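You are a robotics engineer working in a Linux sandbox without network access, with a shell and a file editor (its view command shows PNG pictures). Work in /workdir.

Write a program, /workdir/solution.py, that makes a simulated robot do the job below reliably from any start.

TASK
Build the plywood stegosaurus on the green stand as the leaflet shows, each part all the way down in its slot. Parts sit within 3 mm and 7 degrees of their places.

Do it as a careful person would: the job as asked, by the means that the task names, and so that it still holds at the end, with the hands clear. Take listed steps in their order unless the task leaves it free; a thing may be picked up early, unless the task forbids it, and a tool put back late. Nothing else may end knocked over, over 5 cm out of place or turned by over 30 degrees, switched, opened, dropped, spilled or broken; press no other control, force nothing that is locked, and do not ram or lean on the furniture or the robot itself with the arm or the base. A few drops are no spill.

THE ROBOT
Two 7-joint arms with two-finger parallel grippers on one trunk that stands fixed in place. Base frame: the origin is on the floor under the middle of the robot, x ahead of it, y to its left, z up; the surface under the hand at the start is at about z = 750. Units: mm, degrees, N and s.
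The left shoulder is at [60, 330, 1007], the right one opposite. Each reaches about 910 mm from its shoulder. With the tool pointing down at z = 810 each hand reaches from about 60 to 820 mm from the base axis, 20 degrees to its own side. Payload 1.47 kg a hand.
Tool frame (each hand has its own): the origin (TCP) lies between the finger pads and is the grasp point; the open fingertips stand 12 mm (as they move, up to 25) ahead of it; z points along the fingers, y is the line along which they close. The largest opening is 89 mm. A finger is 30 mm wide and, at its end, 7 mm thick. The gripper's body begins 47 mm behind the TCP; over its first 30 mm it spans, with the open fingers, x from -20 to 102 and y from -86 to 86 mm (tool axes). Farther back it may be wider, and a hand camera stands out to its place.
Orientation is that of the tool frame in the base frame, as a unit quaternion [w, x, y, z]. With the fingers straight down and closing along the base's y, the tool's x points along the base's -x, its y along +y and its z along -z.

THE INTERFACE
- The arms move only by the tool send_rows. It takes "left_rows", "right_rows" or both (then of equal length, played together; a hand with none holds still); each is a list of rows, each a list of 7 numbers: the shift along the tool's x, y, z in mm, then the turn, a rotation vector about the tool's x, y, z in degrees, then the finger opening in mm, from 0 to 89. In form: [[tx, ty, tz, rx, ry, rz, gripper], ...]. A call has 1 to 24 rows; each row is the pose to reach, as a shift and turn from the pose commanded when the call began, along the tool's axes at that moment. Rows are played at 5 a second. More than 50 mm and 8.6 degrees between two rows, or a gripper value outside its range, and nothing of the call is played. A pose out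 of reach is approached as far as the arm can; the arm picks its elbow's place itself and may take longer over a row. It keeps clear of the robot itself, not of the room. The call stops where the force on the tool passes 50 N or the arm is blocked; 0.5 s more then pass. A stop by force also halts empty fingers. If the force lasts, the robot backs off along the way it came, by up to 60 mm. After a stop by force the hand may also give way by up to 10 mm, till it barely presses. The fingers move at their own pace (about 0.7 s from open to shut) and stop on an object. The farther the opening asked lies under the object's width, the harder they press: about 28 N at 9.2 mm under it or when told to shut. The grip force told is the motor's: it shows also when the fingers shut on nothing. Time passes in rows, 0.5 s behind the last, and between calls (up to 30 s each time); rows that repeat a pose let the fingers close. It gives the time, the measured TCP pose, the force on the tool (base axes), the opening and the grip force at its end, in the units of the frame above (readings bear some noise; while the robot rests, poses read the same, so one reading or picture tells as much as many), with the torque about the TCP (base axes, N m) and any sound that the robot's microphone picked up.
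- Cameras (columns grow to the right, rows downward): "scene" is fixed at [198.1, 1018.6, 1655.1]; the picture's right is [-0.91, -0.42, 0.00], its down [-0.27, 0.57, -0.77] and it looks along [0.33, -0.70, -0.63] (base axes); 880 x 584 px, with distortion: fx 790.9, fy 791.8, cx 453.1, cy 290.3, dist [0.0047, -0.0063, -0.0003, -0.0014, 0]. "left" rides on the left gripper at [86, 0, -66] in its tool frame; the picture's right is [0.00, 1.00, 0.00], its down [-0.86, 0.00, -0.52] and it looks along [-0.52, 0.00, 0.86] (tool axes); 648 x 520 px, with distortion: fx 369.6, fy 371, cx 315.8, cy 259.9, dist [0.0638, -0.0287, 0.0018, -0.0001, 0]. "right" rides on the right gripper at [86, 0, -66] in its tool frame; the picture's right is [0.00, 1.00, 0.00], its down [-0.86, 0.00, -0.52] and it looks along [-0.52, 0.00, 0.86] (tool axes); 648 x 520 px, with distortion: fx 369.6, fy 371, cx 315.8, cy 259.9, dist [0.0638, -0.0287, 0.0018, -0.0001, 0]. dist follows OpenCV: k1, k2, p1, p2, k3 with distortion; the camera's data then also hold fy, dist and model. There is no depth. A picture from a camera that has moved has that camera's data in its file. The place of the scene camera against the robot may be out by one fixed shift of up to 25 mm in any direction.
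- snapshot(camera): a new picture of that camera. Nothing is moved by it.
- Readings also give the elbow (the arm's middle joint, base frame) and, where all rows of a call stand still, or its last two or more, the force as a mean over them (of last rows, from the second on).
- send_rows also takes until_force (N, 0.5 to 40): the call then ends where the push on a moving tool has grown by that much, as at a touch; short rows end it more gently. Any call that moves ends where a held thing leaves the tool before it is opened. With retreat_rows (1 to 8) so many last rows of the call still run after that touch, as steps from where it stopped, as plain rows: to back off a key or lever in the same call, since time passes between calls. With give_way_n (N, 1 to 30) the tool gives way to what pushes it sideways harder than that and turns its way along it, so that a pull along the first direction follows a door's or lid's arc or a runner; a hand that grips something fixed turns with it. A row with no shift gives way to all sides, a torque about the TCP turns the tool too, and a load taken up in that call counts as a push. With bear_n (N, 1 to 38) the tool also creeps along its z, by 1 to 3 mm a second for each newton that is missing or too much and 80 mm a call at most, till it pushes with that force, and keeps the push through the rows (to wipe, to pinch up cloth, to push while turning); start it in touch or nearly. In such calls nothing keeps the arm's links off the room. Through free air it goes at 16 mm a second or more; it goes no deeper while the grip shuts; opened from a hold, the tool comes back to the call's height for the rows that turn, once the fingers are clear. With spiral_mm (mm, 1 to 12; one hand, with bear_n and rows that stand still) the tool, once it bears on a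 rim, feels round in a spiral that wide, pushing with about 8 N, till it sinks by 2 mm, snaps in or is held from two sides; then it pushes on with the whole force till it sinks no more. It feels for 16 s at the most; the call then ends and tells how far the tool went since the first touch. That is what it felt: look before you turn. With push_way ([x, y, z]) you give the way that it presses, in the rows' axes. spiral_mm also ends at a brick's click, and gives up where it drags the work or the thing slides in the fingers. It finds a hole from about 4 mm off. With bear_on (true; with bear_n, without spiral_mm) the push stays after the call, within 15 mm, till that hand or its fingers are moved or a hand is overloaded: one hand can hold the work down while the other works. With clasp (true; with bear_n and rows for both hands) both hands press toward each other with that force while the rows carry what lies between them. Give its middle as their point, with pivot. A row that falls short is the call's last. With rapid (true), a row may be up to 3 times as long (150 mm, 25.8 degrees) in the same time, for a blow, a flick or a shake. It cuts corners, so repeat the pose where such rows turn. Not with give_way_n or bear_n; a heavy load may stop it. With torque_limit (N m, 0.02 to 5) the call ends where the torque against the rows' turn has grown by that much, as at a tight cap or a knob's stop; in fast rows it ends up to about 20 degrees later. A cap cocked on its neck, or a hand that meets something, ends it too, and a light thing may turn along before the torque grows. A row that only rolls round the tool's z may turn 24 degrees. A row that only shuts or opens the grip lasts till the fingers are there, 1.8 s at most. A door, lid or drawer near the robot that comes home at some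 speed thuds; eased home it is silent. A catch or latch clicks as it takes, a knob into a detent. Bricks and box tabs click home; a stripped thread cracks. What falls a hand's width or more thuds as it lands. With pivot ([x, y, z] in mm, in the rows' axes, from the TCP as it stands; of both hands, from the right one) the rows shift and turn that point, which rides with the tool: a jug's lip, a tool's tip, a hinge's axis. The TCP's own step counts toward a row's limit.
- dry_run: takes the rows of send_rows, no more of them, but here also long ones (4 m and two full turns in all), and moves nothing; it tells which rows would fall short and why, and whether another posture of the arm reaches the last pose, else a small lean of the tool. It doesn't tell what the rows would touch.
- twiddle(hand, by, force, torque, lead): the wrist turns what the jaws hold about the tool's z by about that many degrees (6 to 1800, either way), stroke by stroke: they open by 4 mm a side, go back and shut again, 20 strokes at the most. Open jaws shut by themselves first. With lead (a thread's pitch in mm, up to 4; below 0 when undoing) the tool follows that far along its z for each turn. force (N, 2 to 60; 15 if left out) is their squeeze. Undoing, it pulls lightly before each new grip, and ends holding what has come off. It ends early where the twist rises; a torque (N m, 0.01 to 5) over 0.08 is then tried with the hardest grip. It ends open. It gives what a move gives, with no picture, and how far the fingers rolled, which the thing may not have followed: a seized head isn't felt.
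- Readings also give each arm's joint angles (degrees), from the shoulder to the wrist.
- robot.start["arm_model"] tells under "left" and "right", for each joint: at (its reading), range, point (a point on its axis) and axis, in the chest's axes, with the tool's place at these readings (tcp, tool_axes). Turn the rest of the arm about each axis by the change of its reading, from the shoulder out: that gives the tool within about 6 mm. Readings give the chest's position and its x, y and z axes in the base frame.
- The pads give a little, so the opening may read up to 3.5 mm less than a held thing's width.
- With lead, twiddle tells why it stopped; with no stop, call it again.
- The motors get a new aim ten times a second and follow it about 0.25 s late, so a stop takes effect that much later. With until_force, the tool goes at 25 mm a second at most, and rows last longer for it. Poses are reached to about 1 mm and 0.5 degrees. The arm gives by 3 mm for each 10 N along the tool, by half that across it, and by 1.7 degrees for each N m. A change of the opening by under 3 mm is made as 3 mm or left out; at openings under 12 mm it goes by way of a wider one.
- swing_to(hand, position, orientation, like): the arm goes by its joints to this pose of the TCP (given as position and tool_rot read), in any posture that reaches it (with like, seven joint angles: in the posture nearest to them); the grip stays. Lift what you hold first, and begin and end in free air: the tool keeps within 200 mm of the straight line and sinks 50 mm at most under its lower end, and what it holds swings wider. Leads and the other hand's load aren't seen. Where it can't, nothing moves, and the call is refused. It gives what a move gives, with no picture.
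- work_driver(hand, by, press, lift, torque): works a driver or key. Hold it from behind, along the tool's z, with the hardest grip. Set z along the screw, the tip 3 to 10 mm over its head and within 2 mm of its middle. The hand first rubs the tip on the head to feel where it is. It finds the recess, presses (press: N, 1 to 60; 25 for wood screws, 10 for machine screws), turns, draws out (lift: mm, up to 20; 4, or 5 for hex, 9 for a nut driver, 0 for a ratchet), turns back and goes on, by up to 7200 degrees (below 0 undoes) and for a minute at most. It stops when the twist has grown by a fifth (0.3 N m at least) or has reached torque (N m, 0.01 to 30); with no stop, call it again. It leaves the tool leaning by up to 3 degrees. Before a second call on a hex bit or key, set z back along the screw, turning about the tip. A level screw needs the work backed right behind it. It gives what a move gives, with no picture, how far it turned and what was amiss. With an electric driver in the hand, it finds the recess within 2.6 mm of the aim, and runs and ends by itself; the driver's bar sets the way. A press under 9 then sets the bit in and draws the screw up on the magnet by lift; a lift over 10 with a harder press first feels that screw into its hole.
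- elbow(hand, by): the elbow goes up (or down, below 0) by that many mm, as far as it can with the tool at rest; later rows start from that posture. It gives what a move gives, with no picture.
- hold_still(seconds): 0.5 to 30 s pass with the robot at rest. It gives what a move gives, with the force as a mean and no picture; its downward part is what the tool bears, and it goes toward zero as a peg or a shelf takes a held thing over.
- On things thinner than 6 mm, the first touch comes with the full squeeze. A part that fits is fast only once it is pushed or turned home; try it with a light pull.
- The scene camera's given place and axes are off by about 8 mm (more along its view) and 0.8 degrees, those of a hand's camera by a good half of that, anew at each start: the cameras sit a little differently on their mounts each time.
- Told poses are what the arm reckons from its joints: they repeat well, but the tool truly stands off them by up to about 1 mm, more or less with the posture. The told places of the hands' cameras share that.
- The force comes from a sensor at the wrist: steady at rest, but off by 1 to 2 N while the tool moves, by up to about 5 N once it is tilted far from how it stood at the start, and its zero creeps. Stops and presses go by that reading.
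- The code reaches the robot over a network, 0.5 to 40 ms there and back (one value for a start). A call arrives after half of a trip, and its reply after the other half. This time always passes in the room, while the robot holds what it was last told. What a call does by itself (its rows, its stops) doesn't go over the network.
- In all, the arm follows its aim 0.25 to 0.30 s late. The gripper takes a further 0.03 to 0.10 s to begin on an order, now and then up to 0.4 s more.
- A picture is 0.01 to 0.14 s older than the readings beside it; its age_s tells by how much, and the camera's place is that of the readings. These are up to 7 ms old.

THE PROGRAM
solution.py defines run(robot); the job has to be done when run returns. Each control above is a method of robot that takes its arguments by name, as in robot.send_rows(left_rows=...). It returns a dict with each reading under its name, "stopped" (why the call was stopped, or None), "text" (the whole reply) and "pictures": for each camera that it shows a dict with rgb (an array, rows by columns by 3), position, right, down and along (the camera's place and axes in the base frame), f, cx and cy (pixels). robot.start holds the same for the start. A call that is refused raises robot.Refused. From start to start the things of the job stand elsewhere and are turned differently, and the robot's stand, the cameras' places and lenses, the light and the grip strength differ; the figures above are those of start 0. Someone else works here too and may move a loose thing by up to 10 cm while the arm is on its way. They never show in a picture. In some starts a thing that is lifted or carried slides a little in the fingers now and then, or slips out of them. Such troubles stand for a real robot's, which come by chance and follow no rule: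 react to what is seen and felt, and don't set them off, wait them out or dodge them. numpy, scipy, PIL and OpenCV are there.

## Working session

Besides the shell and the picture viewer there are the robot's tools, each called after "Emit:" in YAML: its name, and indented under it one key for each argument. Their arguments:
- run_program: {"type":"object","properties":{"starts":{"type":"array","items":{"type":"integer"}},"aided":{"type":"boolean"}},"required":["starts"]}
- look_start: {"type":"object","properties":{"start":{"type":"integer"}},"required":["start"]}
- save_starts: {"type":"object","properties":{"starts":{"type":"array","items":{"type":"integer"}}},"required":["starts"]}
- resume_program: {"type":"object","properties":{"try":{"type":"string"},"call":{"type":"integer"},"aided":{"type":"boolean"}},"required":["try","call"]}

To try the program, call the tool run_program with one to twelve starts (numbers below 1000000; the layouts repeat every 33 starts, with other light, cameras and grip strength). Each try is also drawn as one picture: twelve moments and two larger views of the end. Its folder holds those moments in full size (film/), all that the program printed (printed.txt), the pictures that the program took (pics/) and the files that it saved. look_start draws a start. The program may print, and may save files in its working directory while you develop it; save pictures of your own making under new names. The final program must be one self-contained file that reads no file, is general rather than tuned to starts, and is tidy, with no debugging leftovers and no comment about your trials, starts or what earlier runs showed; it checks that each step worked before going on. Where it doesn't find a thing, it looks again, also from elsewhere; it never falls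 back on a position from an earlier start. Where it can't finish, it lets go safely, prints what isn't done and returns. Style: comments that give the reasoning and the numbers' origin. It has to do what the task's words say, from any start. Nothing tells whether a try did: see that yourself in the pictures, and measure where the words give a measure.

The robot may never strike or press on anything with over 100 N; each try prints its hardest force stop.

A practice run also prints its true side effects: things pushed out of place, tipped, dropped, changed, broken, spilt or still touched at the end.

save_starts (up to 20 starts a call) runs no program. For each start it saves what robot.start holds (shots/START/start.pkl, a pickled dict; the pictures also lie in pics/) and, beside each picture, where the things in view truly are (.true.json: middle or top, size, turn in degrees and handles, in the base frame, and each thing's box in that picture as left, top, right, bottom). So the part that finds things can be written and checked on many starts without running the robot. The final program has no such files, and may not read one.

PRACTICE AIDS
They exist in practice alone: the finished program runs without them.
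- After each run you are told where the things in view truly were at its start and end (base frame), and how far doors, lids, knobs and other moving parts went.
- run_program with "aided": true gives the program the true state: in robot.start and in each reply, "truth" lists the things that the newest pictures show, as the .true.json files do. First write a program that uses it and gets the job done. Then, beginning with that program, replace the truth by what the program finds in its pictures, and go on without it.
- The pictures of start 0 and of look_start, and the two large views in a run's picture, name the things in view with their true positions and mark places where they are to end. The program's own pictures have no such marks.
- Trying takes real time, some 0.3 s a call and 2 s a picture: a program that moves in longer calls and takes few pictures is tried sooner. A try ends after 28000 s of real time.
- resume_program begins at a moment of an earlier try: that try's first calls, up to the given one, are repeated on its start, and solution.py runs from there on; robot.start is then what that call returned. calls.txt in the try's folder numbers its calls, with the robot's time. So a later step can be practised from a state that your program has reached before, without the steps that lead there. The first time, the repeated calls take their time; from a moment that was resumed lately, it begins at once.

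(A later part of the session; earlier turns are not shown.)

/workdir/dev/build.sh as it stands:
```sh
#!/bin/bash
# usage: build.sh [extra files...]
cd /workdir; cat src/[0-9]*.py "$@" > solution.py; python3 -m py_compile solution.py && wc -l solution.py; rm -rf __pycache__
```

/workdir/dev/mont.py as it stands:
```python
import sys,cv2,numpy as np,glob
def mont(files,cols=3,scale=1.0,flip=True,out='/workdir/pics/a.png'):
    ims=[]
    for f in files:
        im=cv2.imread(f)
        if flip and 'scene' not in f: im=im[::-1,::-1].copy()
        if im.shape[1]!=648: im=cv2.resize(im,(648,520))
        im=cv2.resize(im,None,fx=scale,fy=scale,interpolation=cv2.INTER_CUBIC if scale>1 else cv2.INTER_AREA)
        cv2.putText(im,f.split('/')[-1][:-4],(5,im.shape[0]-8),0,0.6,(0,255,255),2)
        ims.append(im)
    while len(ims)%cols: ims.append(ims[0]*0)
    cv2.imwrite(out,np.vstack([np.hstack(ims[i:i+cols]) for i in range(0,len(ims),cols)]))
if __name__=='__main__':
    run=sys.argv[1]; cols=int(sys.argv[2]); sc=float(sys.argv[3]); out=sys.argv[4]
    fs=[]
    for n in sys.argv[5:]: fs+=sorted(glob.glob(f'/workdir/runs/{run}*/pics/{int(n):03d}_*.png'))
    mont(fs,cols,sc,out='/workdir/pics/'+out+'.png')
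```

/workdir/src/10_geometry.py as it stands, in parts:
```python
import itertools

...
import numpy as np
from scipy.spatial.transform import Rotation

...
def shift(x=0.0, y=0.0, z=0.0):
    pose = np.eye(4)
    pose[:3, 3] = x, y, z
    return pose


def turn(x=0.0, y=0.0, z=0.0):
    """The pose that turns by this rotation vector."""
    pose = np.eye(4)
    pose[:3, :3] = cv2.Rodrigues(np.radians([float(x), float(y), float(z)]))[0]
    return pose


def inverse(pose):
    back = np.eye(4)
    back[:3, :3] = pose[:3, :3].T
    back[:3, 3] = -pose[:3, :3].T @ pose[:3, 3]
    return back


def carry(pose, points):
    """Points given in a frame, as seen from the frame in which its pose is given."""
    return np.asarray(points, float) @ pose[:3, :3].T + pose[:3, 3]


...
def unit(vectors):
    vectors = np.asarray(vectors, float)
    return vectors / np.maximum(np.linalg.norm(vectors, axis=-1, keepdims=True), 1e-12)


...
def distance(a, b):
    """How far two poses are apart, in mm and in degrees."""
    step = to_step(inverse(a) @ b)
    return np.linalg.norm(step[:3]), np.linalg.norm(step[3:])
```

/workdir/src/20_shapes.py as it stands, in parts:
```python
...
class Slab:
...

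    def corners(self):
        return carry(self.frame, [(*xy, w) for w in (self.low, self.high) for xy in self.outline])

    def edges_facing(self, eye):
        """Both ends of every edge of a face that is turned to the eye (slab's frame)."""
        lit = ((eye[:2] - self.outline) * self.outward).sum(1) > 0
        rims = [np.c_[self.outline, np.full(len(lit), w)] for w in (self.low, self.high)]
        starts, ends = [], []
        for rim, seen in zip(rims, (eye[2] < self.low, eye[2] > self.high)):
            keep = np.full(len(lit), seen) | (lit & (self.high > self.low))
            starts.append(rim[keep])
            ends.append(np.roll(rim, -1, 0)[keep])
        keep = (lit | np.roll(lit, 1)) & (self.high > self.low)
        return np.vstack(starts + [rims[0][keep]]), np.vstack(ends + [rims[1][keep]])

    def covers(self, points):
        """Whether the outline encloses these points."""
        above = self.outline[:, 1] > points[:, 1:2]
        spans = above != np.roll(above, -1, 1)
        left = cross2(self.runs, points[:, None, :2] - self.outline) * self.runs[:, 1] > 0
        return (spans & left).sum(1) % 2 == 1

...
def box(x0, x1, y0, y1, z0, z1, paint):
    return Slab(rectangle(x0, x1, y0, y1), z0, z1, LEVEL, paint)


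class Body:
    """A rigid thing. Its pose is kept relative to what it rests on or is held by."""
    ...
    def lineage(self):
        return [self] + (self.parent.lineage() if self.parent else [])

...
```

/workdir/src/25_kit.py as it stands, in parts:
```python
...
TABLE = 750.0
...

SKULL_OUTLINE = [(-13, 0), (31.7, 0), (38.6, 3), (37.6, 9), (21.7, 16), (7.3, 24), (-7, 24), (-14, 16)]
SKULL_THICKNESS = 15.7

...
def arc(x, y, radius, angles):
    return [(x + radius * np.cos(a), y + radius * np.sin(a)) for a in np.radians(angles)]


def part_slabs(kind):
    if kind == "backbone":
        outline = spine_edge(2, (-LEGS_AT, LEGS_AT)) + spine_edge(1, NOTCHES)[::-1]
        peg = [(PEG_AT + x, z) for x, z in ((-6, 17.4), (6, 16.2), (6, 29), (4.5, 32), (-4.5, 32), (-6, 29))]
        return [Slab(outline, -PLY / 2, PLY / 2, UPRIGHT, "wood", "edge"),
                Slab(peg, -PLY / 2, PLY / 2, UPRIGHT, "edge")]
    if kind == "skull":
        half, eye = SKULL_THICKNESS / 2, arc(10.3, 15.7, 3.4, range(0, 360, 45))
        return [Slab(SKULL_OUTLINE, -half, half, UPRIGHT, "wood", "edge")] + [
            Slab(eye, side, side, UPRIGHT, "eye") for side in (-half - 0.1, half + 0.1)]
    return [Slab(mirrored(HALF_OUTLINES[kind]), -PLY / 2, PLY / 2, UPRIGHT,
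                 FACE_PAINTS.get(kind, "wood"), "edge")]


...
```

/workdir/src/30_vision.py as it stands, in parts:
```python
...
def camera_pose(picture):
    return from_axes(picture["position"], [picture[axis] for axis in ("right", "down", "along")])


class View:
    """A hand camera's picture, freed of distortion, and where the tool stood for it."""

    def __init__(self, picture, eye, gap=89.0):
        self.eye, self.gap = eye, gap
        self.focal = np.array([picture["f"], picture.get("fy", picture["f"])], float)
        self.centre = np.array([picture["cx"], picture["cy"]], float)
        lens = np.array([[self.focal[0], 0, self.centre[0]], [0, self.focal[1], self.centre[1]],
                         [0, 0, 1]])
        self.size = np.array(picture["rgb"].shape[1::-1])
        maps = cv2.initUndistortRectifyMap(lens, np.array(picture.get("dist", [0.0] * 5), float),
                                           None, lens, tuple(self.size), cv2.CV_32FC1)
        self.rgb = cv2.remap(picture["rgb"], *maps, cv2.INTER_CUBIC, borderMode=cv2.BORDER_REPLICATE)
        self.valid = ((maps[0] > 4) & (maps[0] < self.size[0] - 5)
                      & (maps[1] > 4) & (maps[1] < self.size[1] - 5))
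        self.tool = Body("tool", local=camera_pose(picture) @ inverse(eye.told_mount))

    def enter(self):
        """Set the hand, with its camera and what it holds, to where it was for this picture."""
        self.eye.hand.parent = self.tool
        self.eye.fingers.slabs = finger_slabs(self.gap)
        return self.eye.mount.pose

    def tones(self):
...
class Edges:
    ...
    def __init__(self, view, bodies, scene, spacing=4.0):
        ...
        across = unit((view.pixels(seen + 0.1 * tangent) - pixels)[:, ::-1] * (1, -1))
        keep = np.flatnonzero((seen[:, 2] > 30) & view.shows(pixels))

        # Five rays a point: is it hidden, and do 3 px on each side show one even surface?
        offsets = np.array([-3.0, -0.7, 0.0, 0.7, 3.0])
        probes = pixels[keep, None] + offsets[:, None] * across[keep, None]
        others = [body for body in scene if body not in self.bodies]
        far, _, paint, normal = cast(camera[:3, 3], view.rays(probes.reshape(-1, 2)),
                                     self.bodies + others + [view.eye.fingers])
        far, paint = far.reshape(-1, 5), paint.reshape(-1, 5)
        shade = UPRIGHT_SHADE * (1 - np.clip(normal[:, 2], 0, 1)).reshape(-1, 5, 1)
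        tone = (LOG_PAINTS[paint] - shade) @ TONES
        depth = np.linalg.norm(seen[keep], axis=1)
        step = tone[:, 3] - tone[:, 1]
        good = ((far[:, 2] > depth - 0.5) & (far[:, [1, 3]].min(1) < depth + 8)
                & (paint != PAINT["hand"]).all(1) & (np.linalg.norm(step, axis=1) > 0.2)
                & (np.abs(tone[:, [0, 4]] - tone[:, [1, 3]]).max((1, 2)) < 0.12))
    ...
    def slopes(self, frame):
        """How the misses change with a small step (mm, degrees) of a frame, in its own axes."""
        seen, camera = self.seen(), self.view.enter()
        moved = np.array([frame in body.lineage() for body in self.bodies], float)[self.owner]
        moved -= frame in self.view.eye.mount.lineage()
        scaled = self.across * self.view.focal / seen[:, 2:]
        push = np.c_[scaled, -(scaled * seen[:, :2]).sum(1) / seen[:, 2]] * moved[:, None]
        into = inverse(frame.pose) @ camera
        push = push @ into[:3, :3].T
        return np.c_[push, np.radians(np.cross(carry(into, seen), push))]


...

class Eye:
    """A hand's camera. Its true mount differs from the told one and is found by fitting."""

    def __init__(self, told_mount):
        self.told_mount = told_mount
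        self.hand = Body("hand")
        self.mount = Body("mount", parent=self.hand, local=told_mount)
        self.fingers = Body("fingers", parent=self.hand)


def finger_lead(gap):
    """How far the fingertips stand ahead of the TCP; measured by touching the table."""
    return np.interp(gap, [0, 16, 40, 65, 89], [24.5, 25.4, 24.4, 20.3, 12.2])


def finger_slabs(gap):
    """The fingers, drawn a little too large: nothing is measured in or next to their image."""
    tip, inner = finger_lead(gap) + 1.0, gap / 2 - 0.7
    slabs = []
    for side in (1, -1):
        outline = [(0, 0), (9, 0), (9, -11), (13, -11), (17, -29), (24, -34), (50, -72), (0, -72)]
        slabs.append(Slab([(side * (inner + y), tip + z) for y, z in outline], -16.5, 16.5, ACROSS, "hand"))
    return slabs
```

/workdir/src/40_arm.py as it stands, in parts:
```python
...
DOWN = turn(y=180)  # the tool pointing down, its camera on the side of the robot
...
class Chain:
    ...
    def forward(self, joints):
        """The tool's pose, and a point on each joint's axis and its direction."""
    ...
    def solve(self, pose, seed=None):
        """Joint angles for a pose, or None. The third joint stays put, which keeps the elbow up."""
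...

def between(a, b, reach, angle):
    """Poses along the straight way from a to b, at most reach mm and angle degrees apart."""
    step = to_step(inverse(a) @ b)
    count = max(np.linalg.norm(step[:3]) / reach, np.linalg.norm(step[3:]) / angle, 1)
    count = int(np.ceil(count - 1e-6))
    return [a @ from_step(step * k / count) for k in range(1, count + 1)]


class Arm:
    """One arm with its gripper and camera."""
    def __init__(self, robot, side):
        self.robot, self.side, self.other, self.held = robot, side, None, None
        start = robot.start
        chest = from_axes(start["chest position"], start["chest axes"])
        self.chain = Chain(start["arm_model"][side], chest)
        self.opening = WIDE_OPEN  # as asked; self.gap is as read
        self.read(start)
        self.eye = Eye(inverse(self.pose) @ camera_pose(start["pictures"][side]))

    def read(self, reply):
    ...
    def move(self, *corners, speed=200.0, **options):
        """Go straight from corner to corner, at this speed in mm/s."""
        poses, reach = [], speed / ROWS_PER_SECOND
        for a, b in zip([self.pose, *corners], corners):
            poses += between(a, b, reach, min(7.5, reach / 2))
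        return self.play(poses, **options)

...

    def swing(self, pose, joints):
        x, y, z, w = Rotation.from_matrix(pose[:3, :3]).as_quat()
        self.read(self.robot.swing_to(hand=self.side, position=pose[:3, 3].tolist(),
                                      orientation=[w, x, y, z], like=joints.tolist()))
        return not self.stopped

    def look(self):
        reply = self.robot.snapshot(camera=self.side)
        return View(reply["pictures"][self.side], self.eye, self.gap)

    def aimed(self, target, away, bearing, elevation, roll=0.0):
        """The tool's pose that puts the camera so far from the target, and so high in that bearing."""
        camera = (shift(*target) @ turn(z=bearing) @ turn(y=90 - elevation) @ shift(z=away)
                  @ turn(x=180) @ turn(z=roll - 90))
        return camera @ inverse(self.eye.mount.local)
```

View /workdir/pics/a.png

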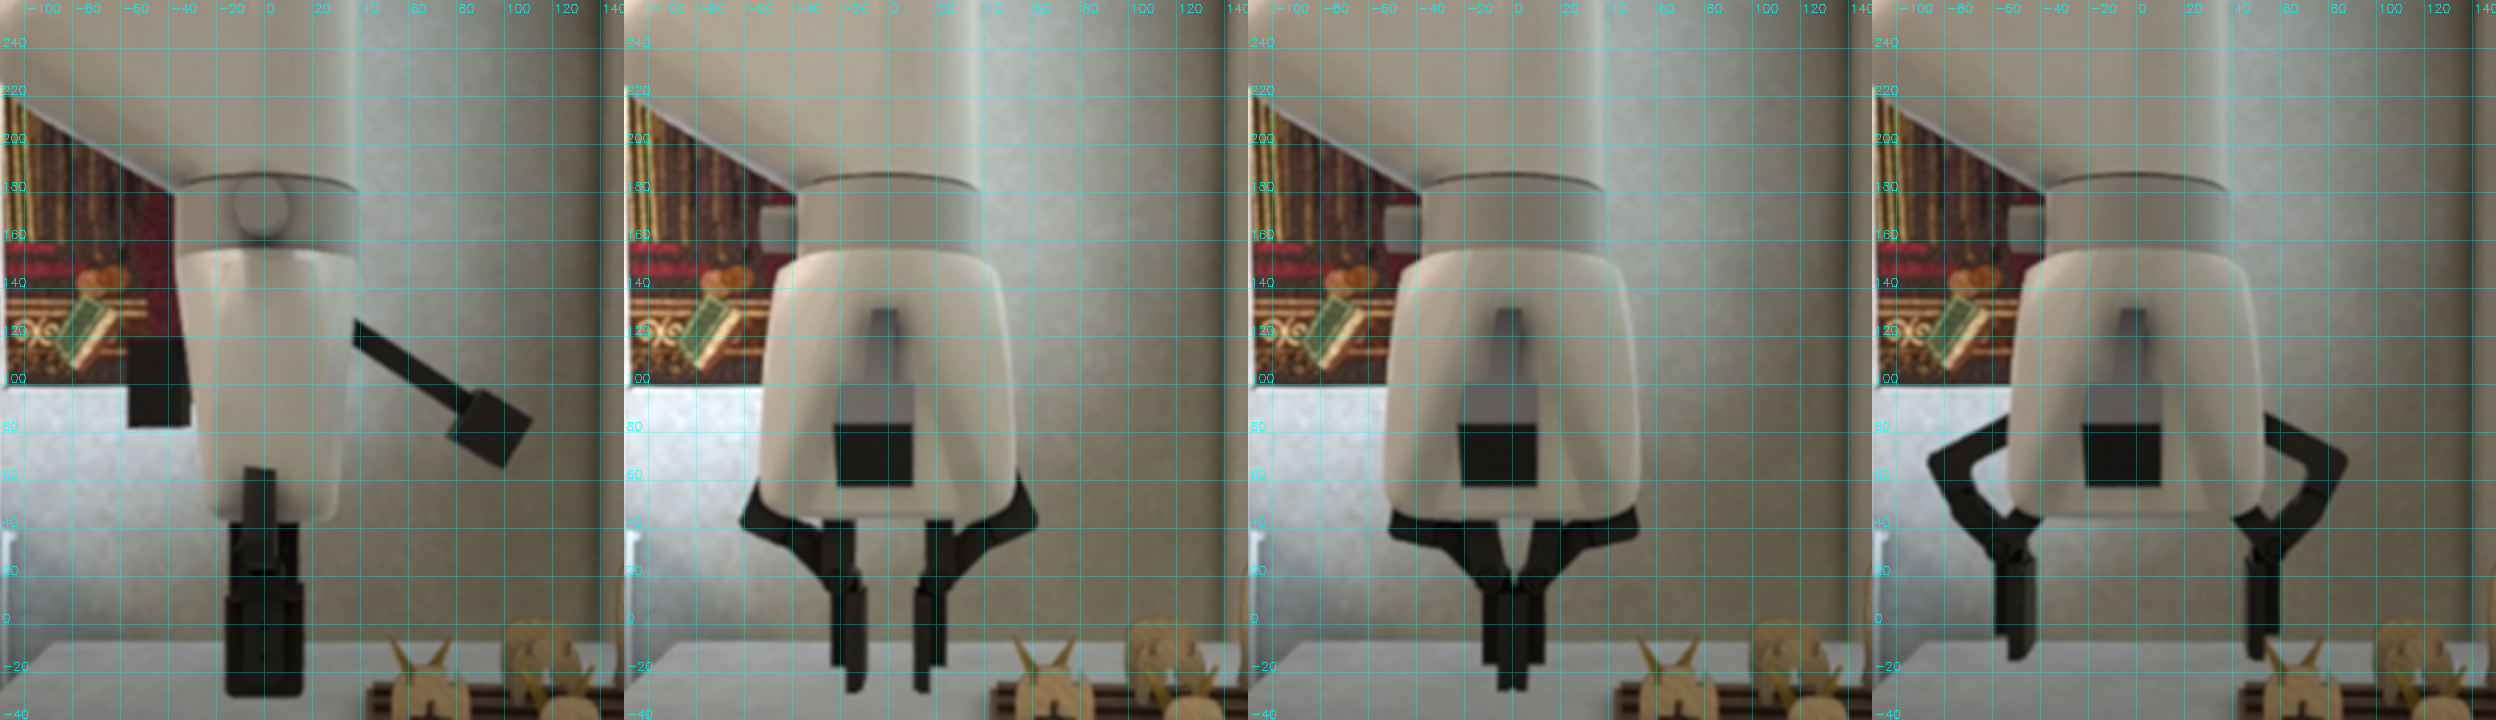

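View /workdir/pics/b.png

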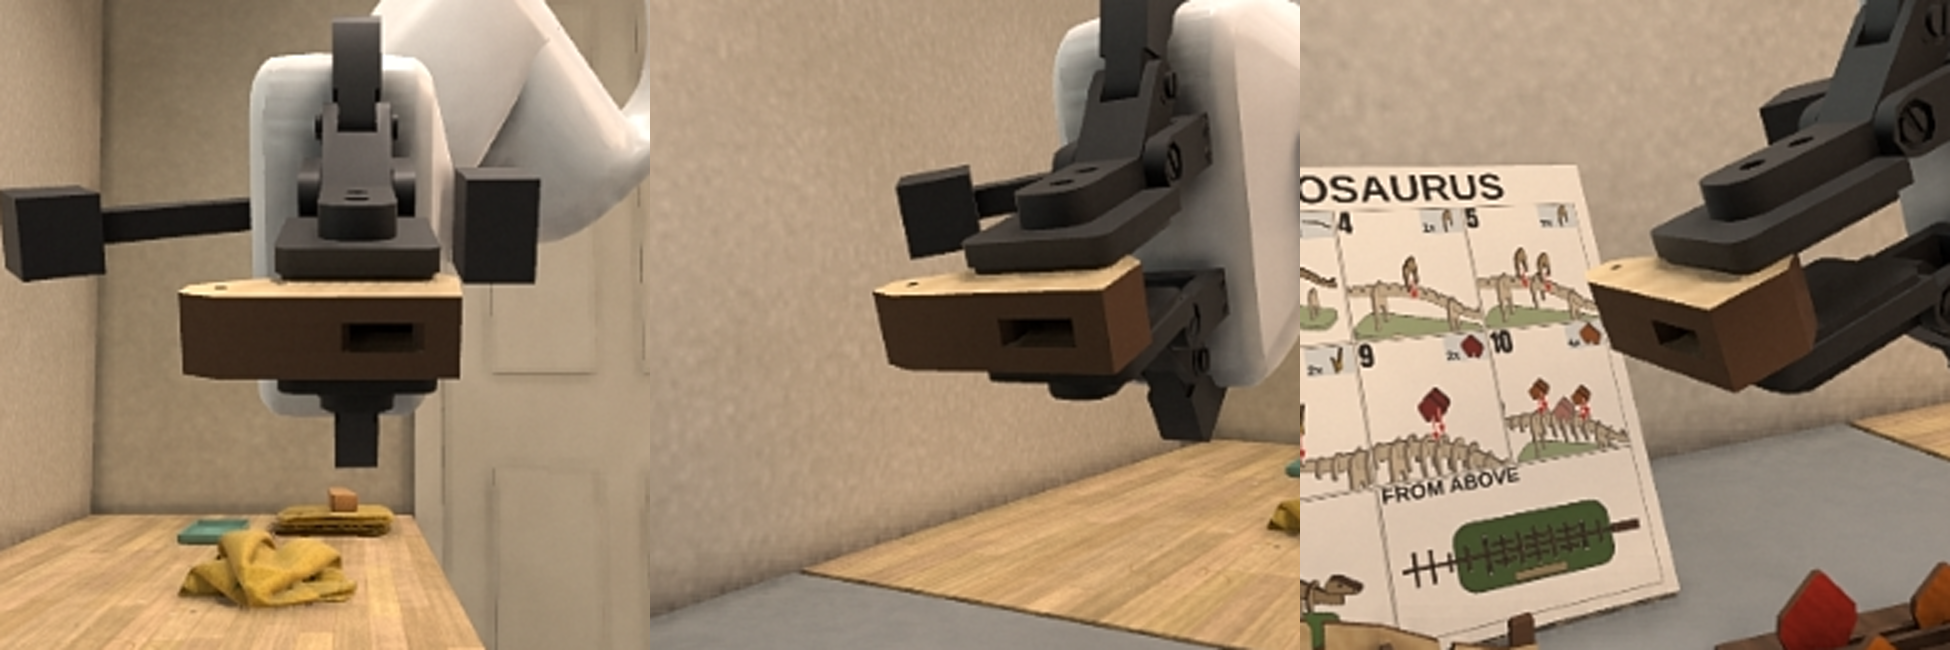

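```bash
cd /workdir && python3 - <<'EOF'
s=open('src/25_kit.py').read()
s=s.replace('''SKULL_OUTLINE = [(-13, 0), (31.7, 0), (38.6, 3), (37.6, 9), (21.7, 16), (7.3, 24), (-7, 24), (-14, 16)]
''','''# The skull's origin is in the mouth of its socket.
SKULL_OUTLINE = [(-14, 0), (30.7, 0), (37.6, 3), (36.6, 9), (20.7, 16), (6.3, 24), (-8, 24), (-15, 16)]
''').replace("arc(10.3, 15.7","arc(9.3, 15.7")
open('src/25_kit.py','w').write(s)

s=open('src/20_shapes.py').read()
s=s.replace('''    def edges_facing(self, eye):''','''    def dots(self):
        """Points all over the slab: 4 mm apart along its rims and 8 mm apart on its faces."""
        counts = np.ceil(np.linalg.norm(self.runs, axis=1) / 4).astype(int)
        rim = [start + run * k / n for start, run, n in zip(self.outline, self.runs, counts)
               for k in range(n)]
        grid = np.mgrid[self.least[0]:self.most[0]:8, self.least[1]:self.most[1]:8].reshape(2, -1).T
        flat = np.vstack([rim, grid[self.covers(grid)]])
        return carry(self.frame, np.vstack([np.c_[flat, np.full(len(flat), w)]
                                            for w in (self.low, self.high)]))

    def edges_facing(self, eye):''')
s=s.replace('''    def corners(self):
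        return np.vstack([slab.corners() for slab in self.slabs])
''','''    @functools.cached_property
    def corners(self):
        return np.vstack([slab.corners() for slab in self.slabs])

    @functools.cached_property
    def dots(self):
        return np.vstack([slab.dots() for slab in self.slabs])

    @property
    def middle(self):
        return carry(self.pose, (self.corners.min(0) + self.corners.max(0)) / 2)
''')
open('src/20_shapes.py','w').write(s)
s=open('src/10_geometry.py').read().replace("import itertools","import functools\nimport itertools")
open('src/10_geometry.py','w').write(s)

s=open('src/30_vision.py').read()
a=s.index("class Eye:")
s=s[:a].rstrip()+"\n"
s=s.replace('''    """A hand camera's picture, freed of distortion, and where the tool stood for it."""

    def __init__(self, picture, eye, gap=89.0):
        self.eye, self.gap = eye, gap
''','''    """A hand camera's picture, freed of distortion, with the frames that it hangs on.

    told is the tool's pose by the arm's own reckoning, tool where the fit finds it to have been,
    mount the camera on it, and hands are the bodies of the robot that may hide something.
    """

    def __init__(self, picture, told, mount):
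        self.told, self.tool, self.mount, self.hands = told, Body("tool", local=told), mount, []
''').replace('''        self.tool = Body("tool", local=camera_pose(picture) @ inverse(eye.told_mount))
''','').replace('''        """Set the hand, with its camera and what it holds, to where it was for this picture."""
        self.eye.hand.parent = self.tool
        self.eye.fingers.slabs = finger_slabs(self.gap)
        return self.eye.mount.pose
''','''        """The camera's pose; one mount serves all views of an arm, so it is hung on this one."""
        self.mount.parent = self.tool
        return self.mount.pose
''').replace("others + [view.eye.fingers])","others + view.hands)").replace("self.view.eye.mount.lineage()","self.view.mount.lineage()")
open('src/30_vision.py','w').write(s)

s=open('src/40_arm.py').read()
s=s.replace('''        self.eye = Eye(inverse(self.pose) @ camera_pose(start["pictures"][side]))
''','''        self.mount = Body("mount", local=inverse(self.pose) @ camera_pose(start["pictures"][side]))
''').replace("inverse(self.eye.mount.local)","inverse(self.mount.local)")
s=s.replace('''        reply = self.robot.snapshot(camera=self.side)
        return View(reply["pictures"][self.side], self.eye, self.gap)
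''','''        """A picture, once the arm has come to rest."""
        self.read(self.robot.hold_still(seconds=0.5))
        picture = self.robot.snapshot(camera=self.side)["pictures"][self.side]
        view = View(picture, self.pose, self.mount)
        view.hands = [self.shape(view.tool, own=True), self.other.shape(Body("tool", local=self.other.pose))]
        return view

    def shape(self, tool, own=False):
        """The hand as a body, 1 mm too large all round: nothing is measured next to its image."""
        boxes = hand_boxes(self.gap)[1 if own else 0:] + (-1, 1, -1, 1, -1, 1)
        return Body("hand", [box(*sides, "hand") for sides in boxes], tool)
''')
s=s.replace('''def between(a, b''','''def finger_lead(gap):
    """How far the fingertips stand ahead of the TCP; measured by touching the table."""
    return np.interp(gap, [0, 16, 40, 65, 89], [24.5, 25.4, 24.4, 20.3, 12.2])


def hand_boxes(gap):
    """The hand as boxes in the tool's frame (x, y and z from and to), from pictures of it."""
    tip, inner = finger_lead(gap), gap / 2
    boxes = [(36, 113, -14, 14, -128, -64),  # camera
             (-58, -30, -14, 14, -121, -81),  # socket at the back
             (-31, 31, -53, 53, -90, -45), (-38, 38, -53, 53, -185, -90)]  # housing
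    for x, near, far, back, front in ((15, inner, inner + 7, tip - 42, tip),  # pad
                                      (9, inner, inner + 14, tip - 50, tip - 10),
                                      (16, inner, inner + 26, -50, tip - 40),  # links
                                      (8, inner, 53 + 0.4 * gap, -90, -29 - 0.15 * gap)):
        boxes += [(-x, x, near, far, back, front), (-x, x, -far, -near, back, front)]
    return np.array(boxes, float)


def between(a, b''')
open('src/40_arm.py','w').write(s)
EOF
cat > src/45_travel.py <<'EOF'


# ----------------------------------------------------------------------------------------------
# Getting about: the robot keeps clear neither of the room nor of its other hand, so paths are checked
# ----------------------------------------------------------------------------------------------

LINK_RADIUS = 58.0
ROOM = 14.0  # kept from everything on the way
ROOM_BETWEEN_HANDS = 25.0


class Failed(Exception):
    """A step that didn't work out."""


def box_distance(boxes, points):
    """The least distance of any point to any box; below 0 where one is inside."""
    if not len(points):
        return np.inf
    out = np.maximum(boxes[:, None, 0::2] - points, points - boxes[:, None, 1::2])
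    return (np.linalg.norm(np.maximum(out, 0), axis=-1) + np.minimum(out.max(-1), 0)).min()


def box_corners(boxes):
    return np.array([c for b in boxes for c in itertools.product(b[0:2], b[2:4], b[4:6])])


def link_points(chain, joints):
    """Points along the middle of the arm, from the shoulder to the back of the hand."""
    tool, points, _ = chain.forward(joints)
    bends = [points[0], points[3], points[4], carry(tool, (0, 0, -235)), carry(tool, (0, 0, -190))]
    return np.vstack([np.linspace(a, b, n) for a, b, n in zip(bends, bends[1:], (8, 10, 3, 2))])


class Space:
    """What one arm has to keep clear of at this moment."""

    def __init__(self, arm, things, gap=None, other=True):
        self.arm, self.boxes = arm, hand_boxes(arm.gap if gap is None else gap)
        self.dots = np.vstack([carry(body.pose, body.dots) for body in things if body is not arm.held]
                              + [np.zeros((0, 3))])
        if arm.held:
            inside = carry(inverse(arm.pose) @ arm.held.pose, arm.held.corners)
            self.boxes = np.vstack([self.boxes, np.c_[inside.min(0), inside.max(0)].ravel()])
        self.corners = box_corners(self.boxes)
        self.other = arm.other if other else None
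        if self.other:
            self.other_links = link_points(self.other.chain, self.other.joints)
            boxes = hand_boxes(self.other.gap)
            self.other_dots = carry(self.other.pose, np.vstack([box(*b, "hand").dots()[::3] for b in boxes]))
            if self.other.held:
                self.other_dots = np.vstack([self.other_dots, carry(self.other.held.pose, self.other.held.dots)])

    def hand_distance(self, pose, points):
        points = carry(inverse(pose), points)
        near = (points > self.corners.min(0) - 100).all(1) & (points < self.corners.max(0) + 100).all(1)
        return min(box_distance(self.boxes, points[near]), 100.0)

    def to_things(self, pose):
        """The room between the hand and the table or anything on it."""
        return min(self.hand_distance(pose, self.dots), carry(pose, self.corners)[:, 2].min() - TABLE)

    def to_arms(self, pose, joints):
        """The room between the two arms, and between this one's links and what is on the table."""
        links = link_points(self.arm.chain, joints)
        room = links[:, 2].min() - TABLE - LINK_RADIUS
        crowd = self.dots[self.dots[:, 2] > links[:, 2].min() - LINK_RADIUS - 50]
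        if self.other:
            crowd = np.vstack([crowd, self.other_dots])
            room = min(room, cdist(links, self.other_links).min() - 2 * LINK_RADIUS,
                       self.hand_distance(pose, self.other_links) - LINK_RADIUS,
                       self.hand_distance(pose, self.other_dots))
        return min(room, cdist(links, crowd).min() - LINK_RADIUS) if len(crowd) else room

    def fits(self, pose, joints, room=ROOM):
        return (joints is not None and self.to_things(pose) > room
                and self.to_arms(pose, joints) > min(room * 2, ROOM_BETWEEN_HANDS))

    def follow(self, start, joints, goal, room=ROOM):
        """The joint angles at the end of a straight move, or None if it can't be made."""
        for pose in between(start, goal, 20, 8):
            joints = self.arm.chain.solve(pose, joints)
            if not self.fits(pose, joints, room):
                return None
        return joints

    def sweep(self, first, last):
        """Whether a swing by the joints is clear; it is given more room than a straight move."""
        count = int(np.abs(last - first).max() / 3) + 2
        return all(self.fits(self.arm.chain.forward(joints)[0], joints, ROOM + 10)
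                   for joints in np.linspace(first, last, count))


def raised(arm, pose, height):
    """The pose that much higher, drawn toward the shoulder as far as needed to be in reach."""
    inward = unit((arm.chain.shoulder - pose[:3, 3]) * (1, 1, 0))
    for pull in np.linspace(0, height, 6):
        high = shift(*(inward * pull + (0, 0, height))) @ pose
        if arm.chain.solve(high) is not None:
            break
    return high


def plan_way(arm, goal, things):
    """A clear way to the goal: up, across and down, as low as will do. Returns a function or None.

    An empty hand crosses by a swing, which also sets the elbow right again; a part goes straight.
    """
    space = Space(arm, things)
    room = min(ROOM, space.to_things(arm.pose) - 1, space.to_things(goal) - 1)
    far = distance(arm.pose, goal)
    straight = arm.held or (far[0] < 120 and far[1] < 25 and abs(arm.joints[2]) < 25)
    for over in (0, 30, 70, 120, 180, 250):
        level = max(arm.pose[2, 3], goal[2, 3]) + over
        up, down = (raised(arm, pose, level - pose[2, 3]) if over else pose for pose in (arm.pose, goal))
        first = space.follow(arm.pose, arm.joints, up, room) if over else arm.joints
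        if first is None:
            continue
        last = space.follow(up, first, down, ROOM if over else room) if straight else None
        if last is not None and space.follow(down, last, goal, room) is not None:
            return lambda: arm.move(*([up, down] if over else []), goal)
        last = None if arm.held else arm.chain.solve(down)
        if last is not None and space.sweep(first, last) and space.follow(down, last, goal, room) is not None:
            return lambda: ((not over or arm.move(up)) and arm.swing(down, last)
                            and (not over or arm.move(goal)))
    return None


def resting_pose(arm):
    """Out of the other arm's way: high, in front of the shoulder."""
    return shift(arm.chain.shoulder[0] + 290, 1.15 * arm.chain.shoulder[1], TABLE + 290) @ turn(z=180) @ DOWN


def travel(arm, goal, things):
    """Take the hand to the goal, sending the other one off first if it is in the way."""
    way = plan_way(arm, goal, things)
    if way is None and not arm.other.held:
        aside = plan_way(arm.other, resting_pose(arm.other), things)
        if aside and aside():
            way = plan_way(arm, goal, things)
    if way is None:
        raise Failed(f"no clear way for the {arm.side} hand")
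    if not way():
        raise Failed(f"the {arm.side} hand was stopped on its way")
EOF
sed -i 's/^from scipy.spatial.transform import Rotation/from scipy.spatial.distance import cdist\nfrom scipy.spatial.transform import Rotation/' src/10_geometry.py
python3 - <<'EOF'
s=open('/workdir/src/40_arm.py').read()
a=s.index("    def swing(self"); b=s.index("    def look(self")
s=s[:a]+'''    def swing(self, pose, joints):
        """Go by the joints. The robot refuses a wide swing, so that is made in two halves."""
        x, y, z, w = Rotation.from_matrix(pose[:3, :3]).as_quat()
        try:
            self.read(self.robot.swing_to(hand=self.side, position=pose[:3, 3].tolist(),
                                          orientation=[w, x, y, z], like=joints.tolist()))
        except self.robot.Refused:
            half = (self.joints + joints) / 2
            return (np.abs(joints - half).max() > 8 and self.swing(self.chain.forward(half)[0], half)
                    and self.swing(pose, joints))
        return not self.stopped

'''+s[b:]
open('/workdir/src/40_arm.py','w').write(s)
EOF
cat > dev/e2.py <<'EOF'


def run(robot):
    import pickle
    np.set_printoptions(precision=2,suppress=True,linewidth=170)
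    L,R=Arm(robot,'left'),Arm(robot,'right'); L.other,R.other=R,L
    log=[]
    def look(a,p):
        travel(a,p,[]); v=a.look(); log.append((a.side,v.told,a.gap,a.other.pose))
    look(L,L.aimed((620,380,750),430,180,88))
    look(R,R.aimed((620,-230,750),430,180,88))
    look(L,L.aimed((640,120,750),430,170,70))
    look(R,R.aimed((680,-30,750),430,195,62))
    pickle.dump((log,L.mount.local,R.mount.local),open('log.pkl','wb'))
EOF
dev/build.sh dev/e2.py
```

```text
933 solution.py
```

Emit:
run_program:
  starts: [1]

```text
start 1: the program ran to its end; ended at 17 s after 12 calls; force stops 0; side effects: none; picture: runs/012_start1/film.png
truly, at the start (base frame, mm): model stand middle [502.0, 49.0, 760.0], turned 53.0 degrees; hind leg frame middle [740.0, 457.0, 815.0], turned -11.0 degrees; foreleg frame middle [725.0, 379.0, 808.0], turned -11.0 degrees; short rib middle [537.0, 374.0, 787.0], turned -11.0 degrees; small back plate middle [528.0, -250.0, 779.0], turned -87.0 degrees; small back plate middle [583.0, -327.0, 779.0], turned -87.0 degrees; plain rib middle [649.0, 474.0, 790.0], turned -11.0 degrees; long rib middle [732.0, 418.0, 796.0], turned -11.0 degrees; large back plate middle [533.0, -330.0, 784.0], turned -87.0 degrees; large back plate middle [628.0, -245.0, 784.0], turned -87.0 degrees; plain rib middle [717.0, 339.0, 790.0], turned -11.0 degrees; short rib middle [642.0, 435.0, 787.0], turned -11.0 degrees; small back plate middle [578.0, -247.0, 779.0], turned -87.0 degrees; small back plate middle [633.0, -325.0, 779.0], turned -87.0 degrees; wide bone ring middle [544.0, 413.0, 777.0], turned -11.0 degrees; wide bone ring middle [627.0, 356.0, 777.0], turned -11.0 degrees
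truly, at the end (base frame, mm): model stand middle [502.0, 49.0, 760.0], turned 53.0 degrees; hind leg frame middle [740.0, 457.0, 815.0], turned -11.0 degrees; foreleg frame middle [725.0, 379.0, 808.0], turned -11.0 degrees; short rib middle [537.0, 374.0, 787.0], turned -11.0 degrees; small back plate middle [528.0, -250.0, 779.0], turned -87.0 degrees; small back plate middle [583.0, -327.0, 779.0], turned -87.0 degrees; plain rib middle [649.0, 474.0, 790.0], turned -11.0 degrees; long rib middle [732.0, 418.0, 796.0], turned -11.0 degrees; large back plate middle [533.0, -330.0, 784.0], turned -87.0 degrees; large back plate middle [628.0, -245.0, 784.0], turned -87.0 degrees; plain rib middle [717.0, 339.0, 790.0], turned -11.0 degrees; short rib middle [642.0, 435.0, 787.0], turned -11.0 degrees; small back plate middle [578.0, -247.0, 779.0], turned -87.0 degrees; small back plate middle [633.0, -325.0, 779.0], turned -87.0 degrees; wide bone ring middle [544.0, 413.0, 777.0], turned -11.0 degrees; wide bone ring middle [627.0, 356.0, 777.0], turned -11.0 degrees
```

```bash
cd /workdir && ls runs/012_start1 && python3 dev/mont.py 012 4 0.75 a 3 6 9 12; ls runs/012_start1/pics | grep png; cat runs/012_start1/calls.txt | cut -c1-150
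```

```text
calls.txt
film
film.png
log.pkl
pics
printed.txt
solution.py
000_left.png
000_right.png
000_scene.png
003_left.png
007_right.png
010_left.png
014_right.png
1 3.6 s swing_to
2 4.6 s hold_still
3 4.7 s snapshot
4 8.6 s swing_to
5 9.7 s hold_still
6 9.7 s snapshot
7 11.8 s swing_to
8 12.9 s hold_still
9 12.9 s snapshot
10 15.6 s swing_to
11 16.6 s hold_still
12 16.6 s snapshot
```

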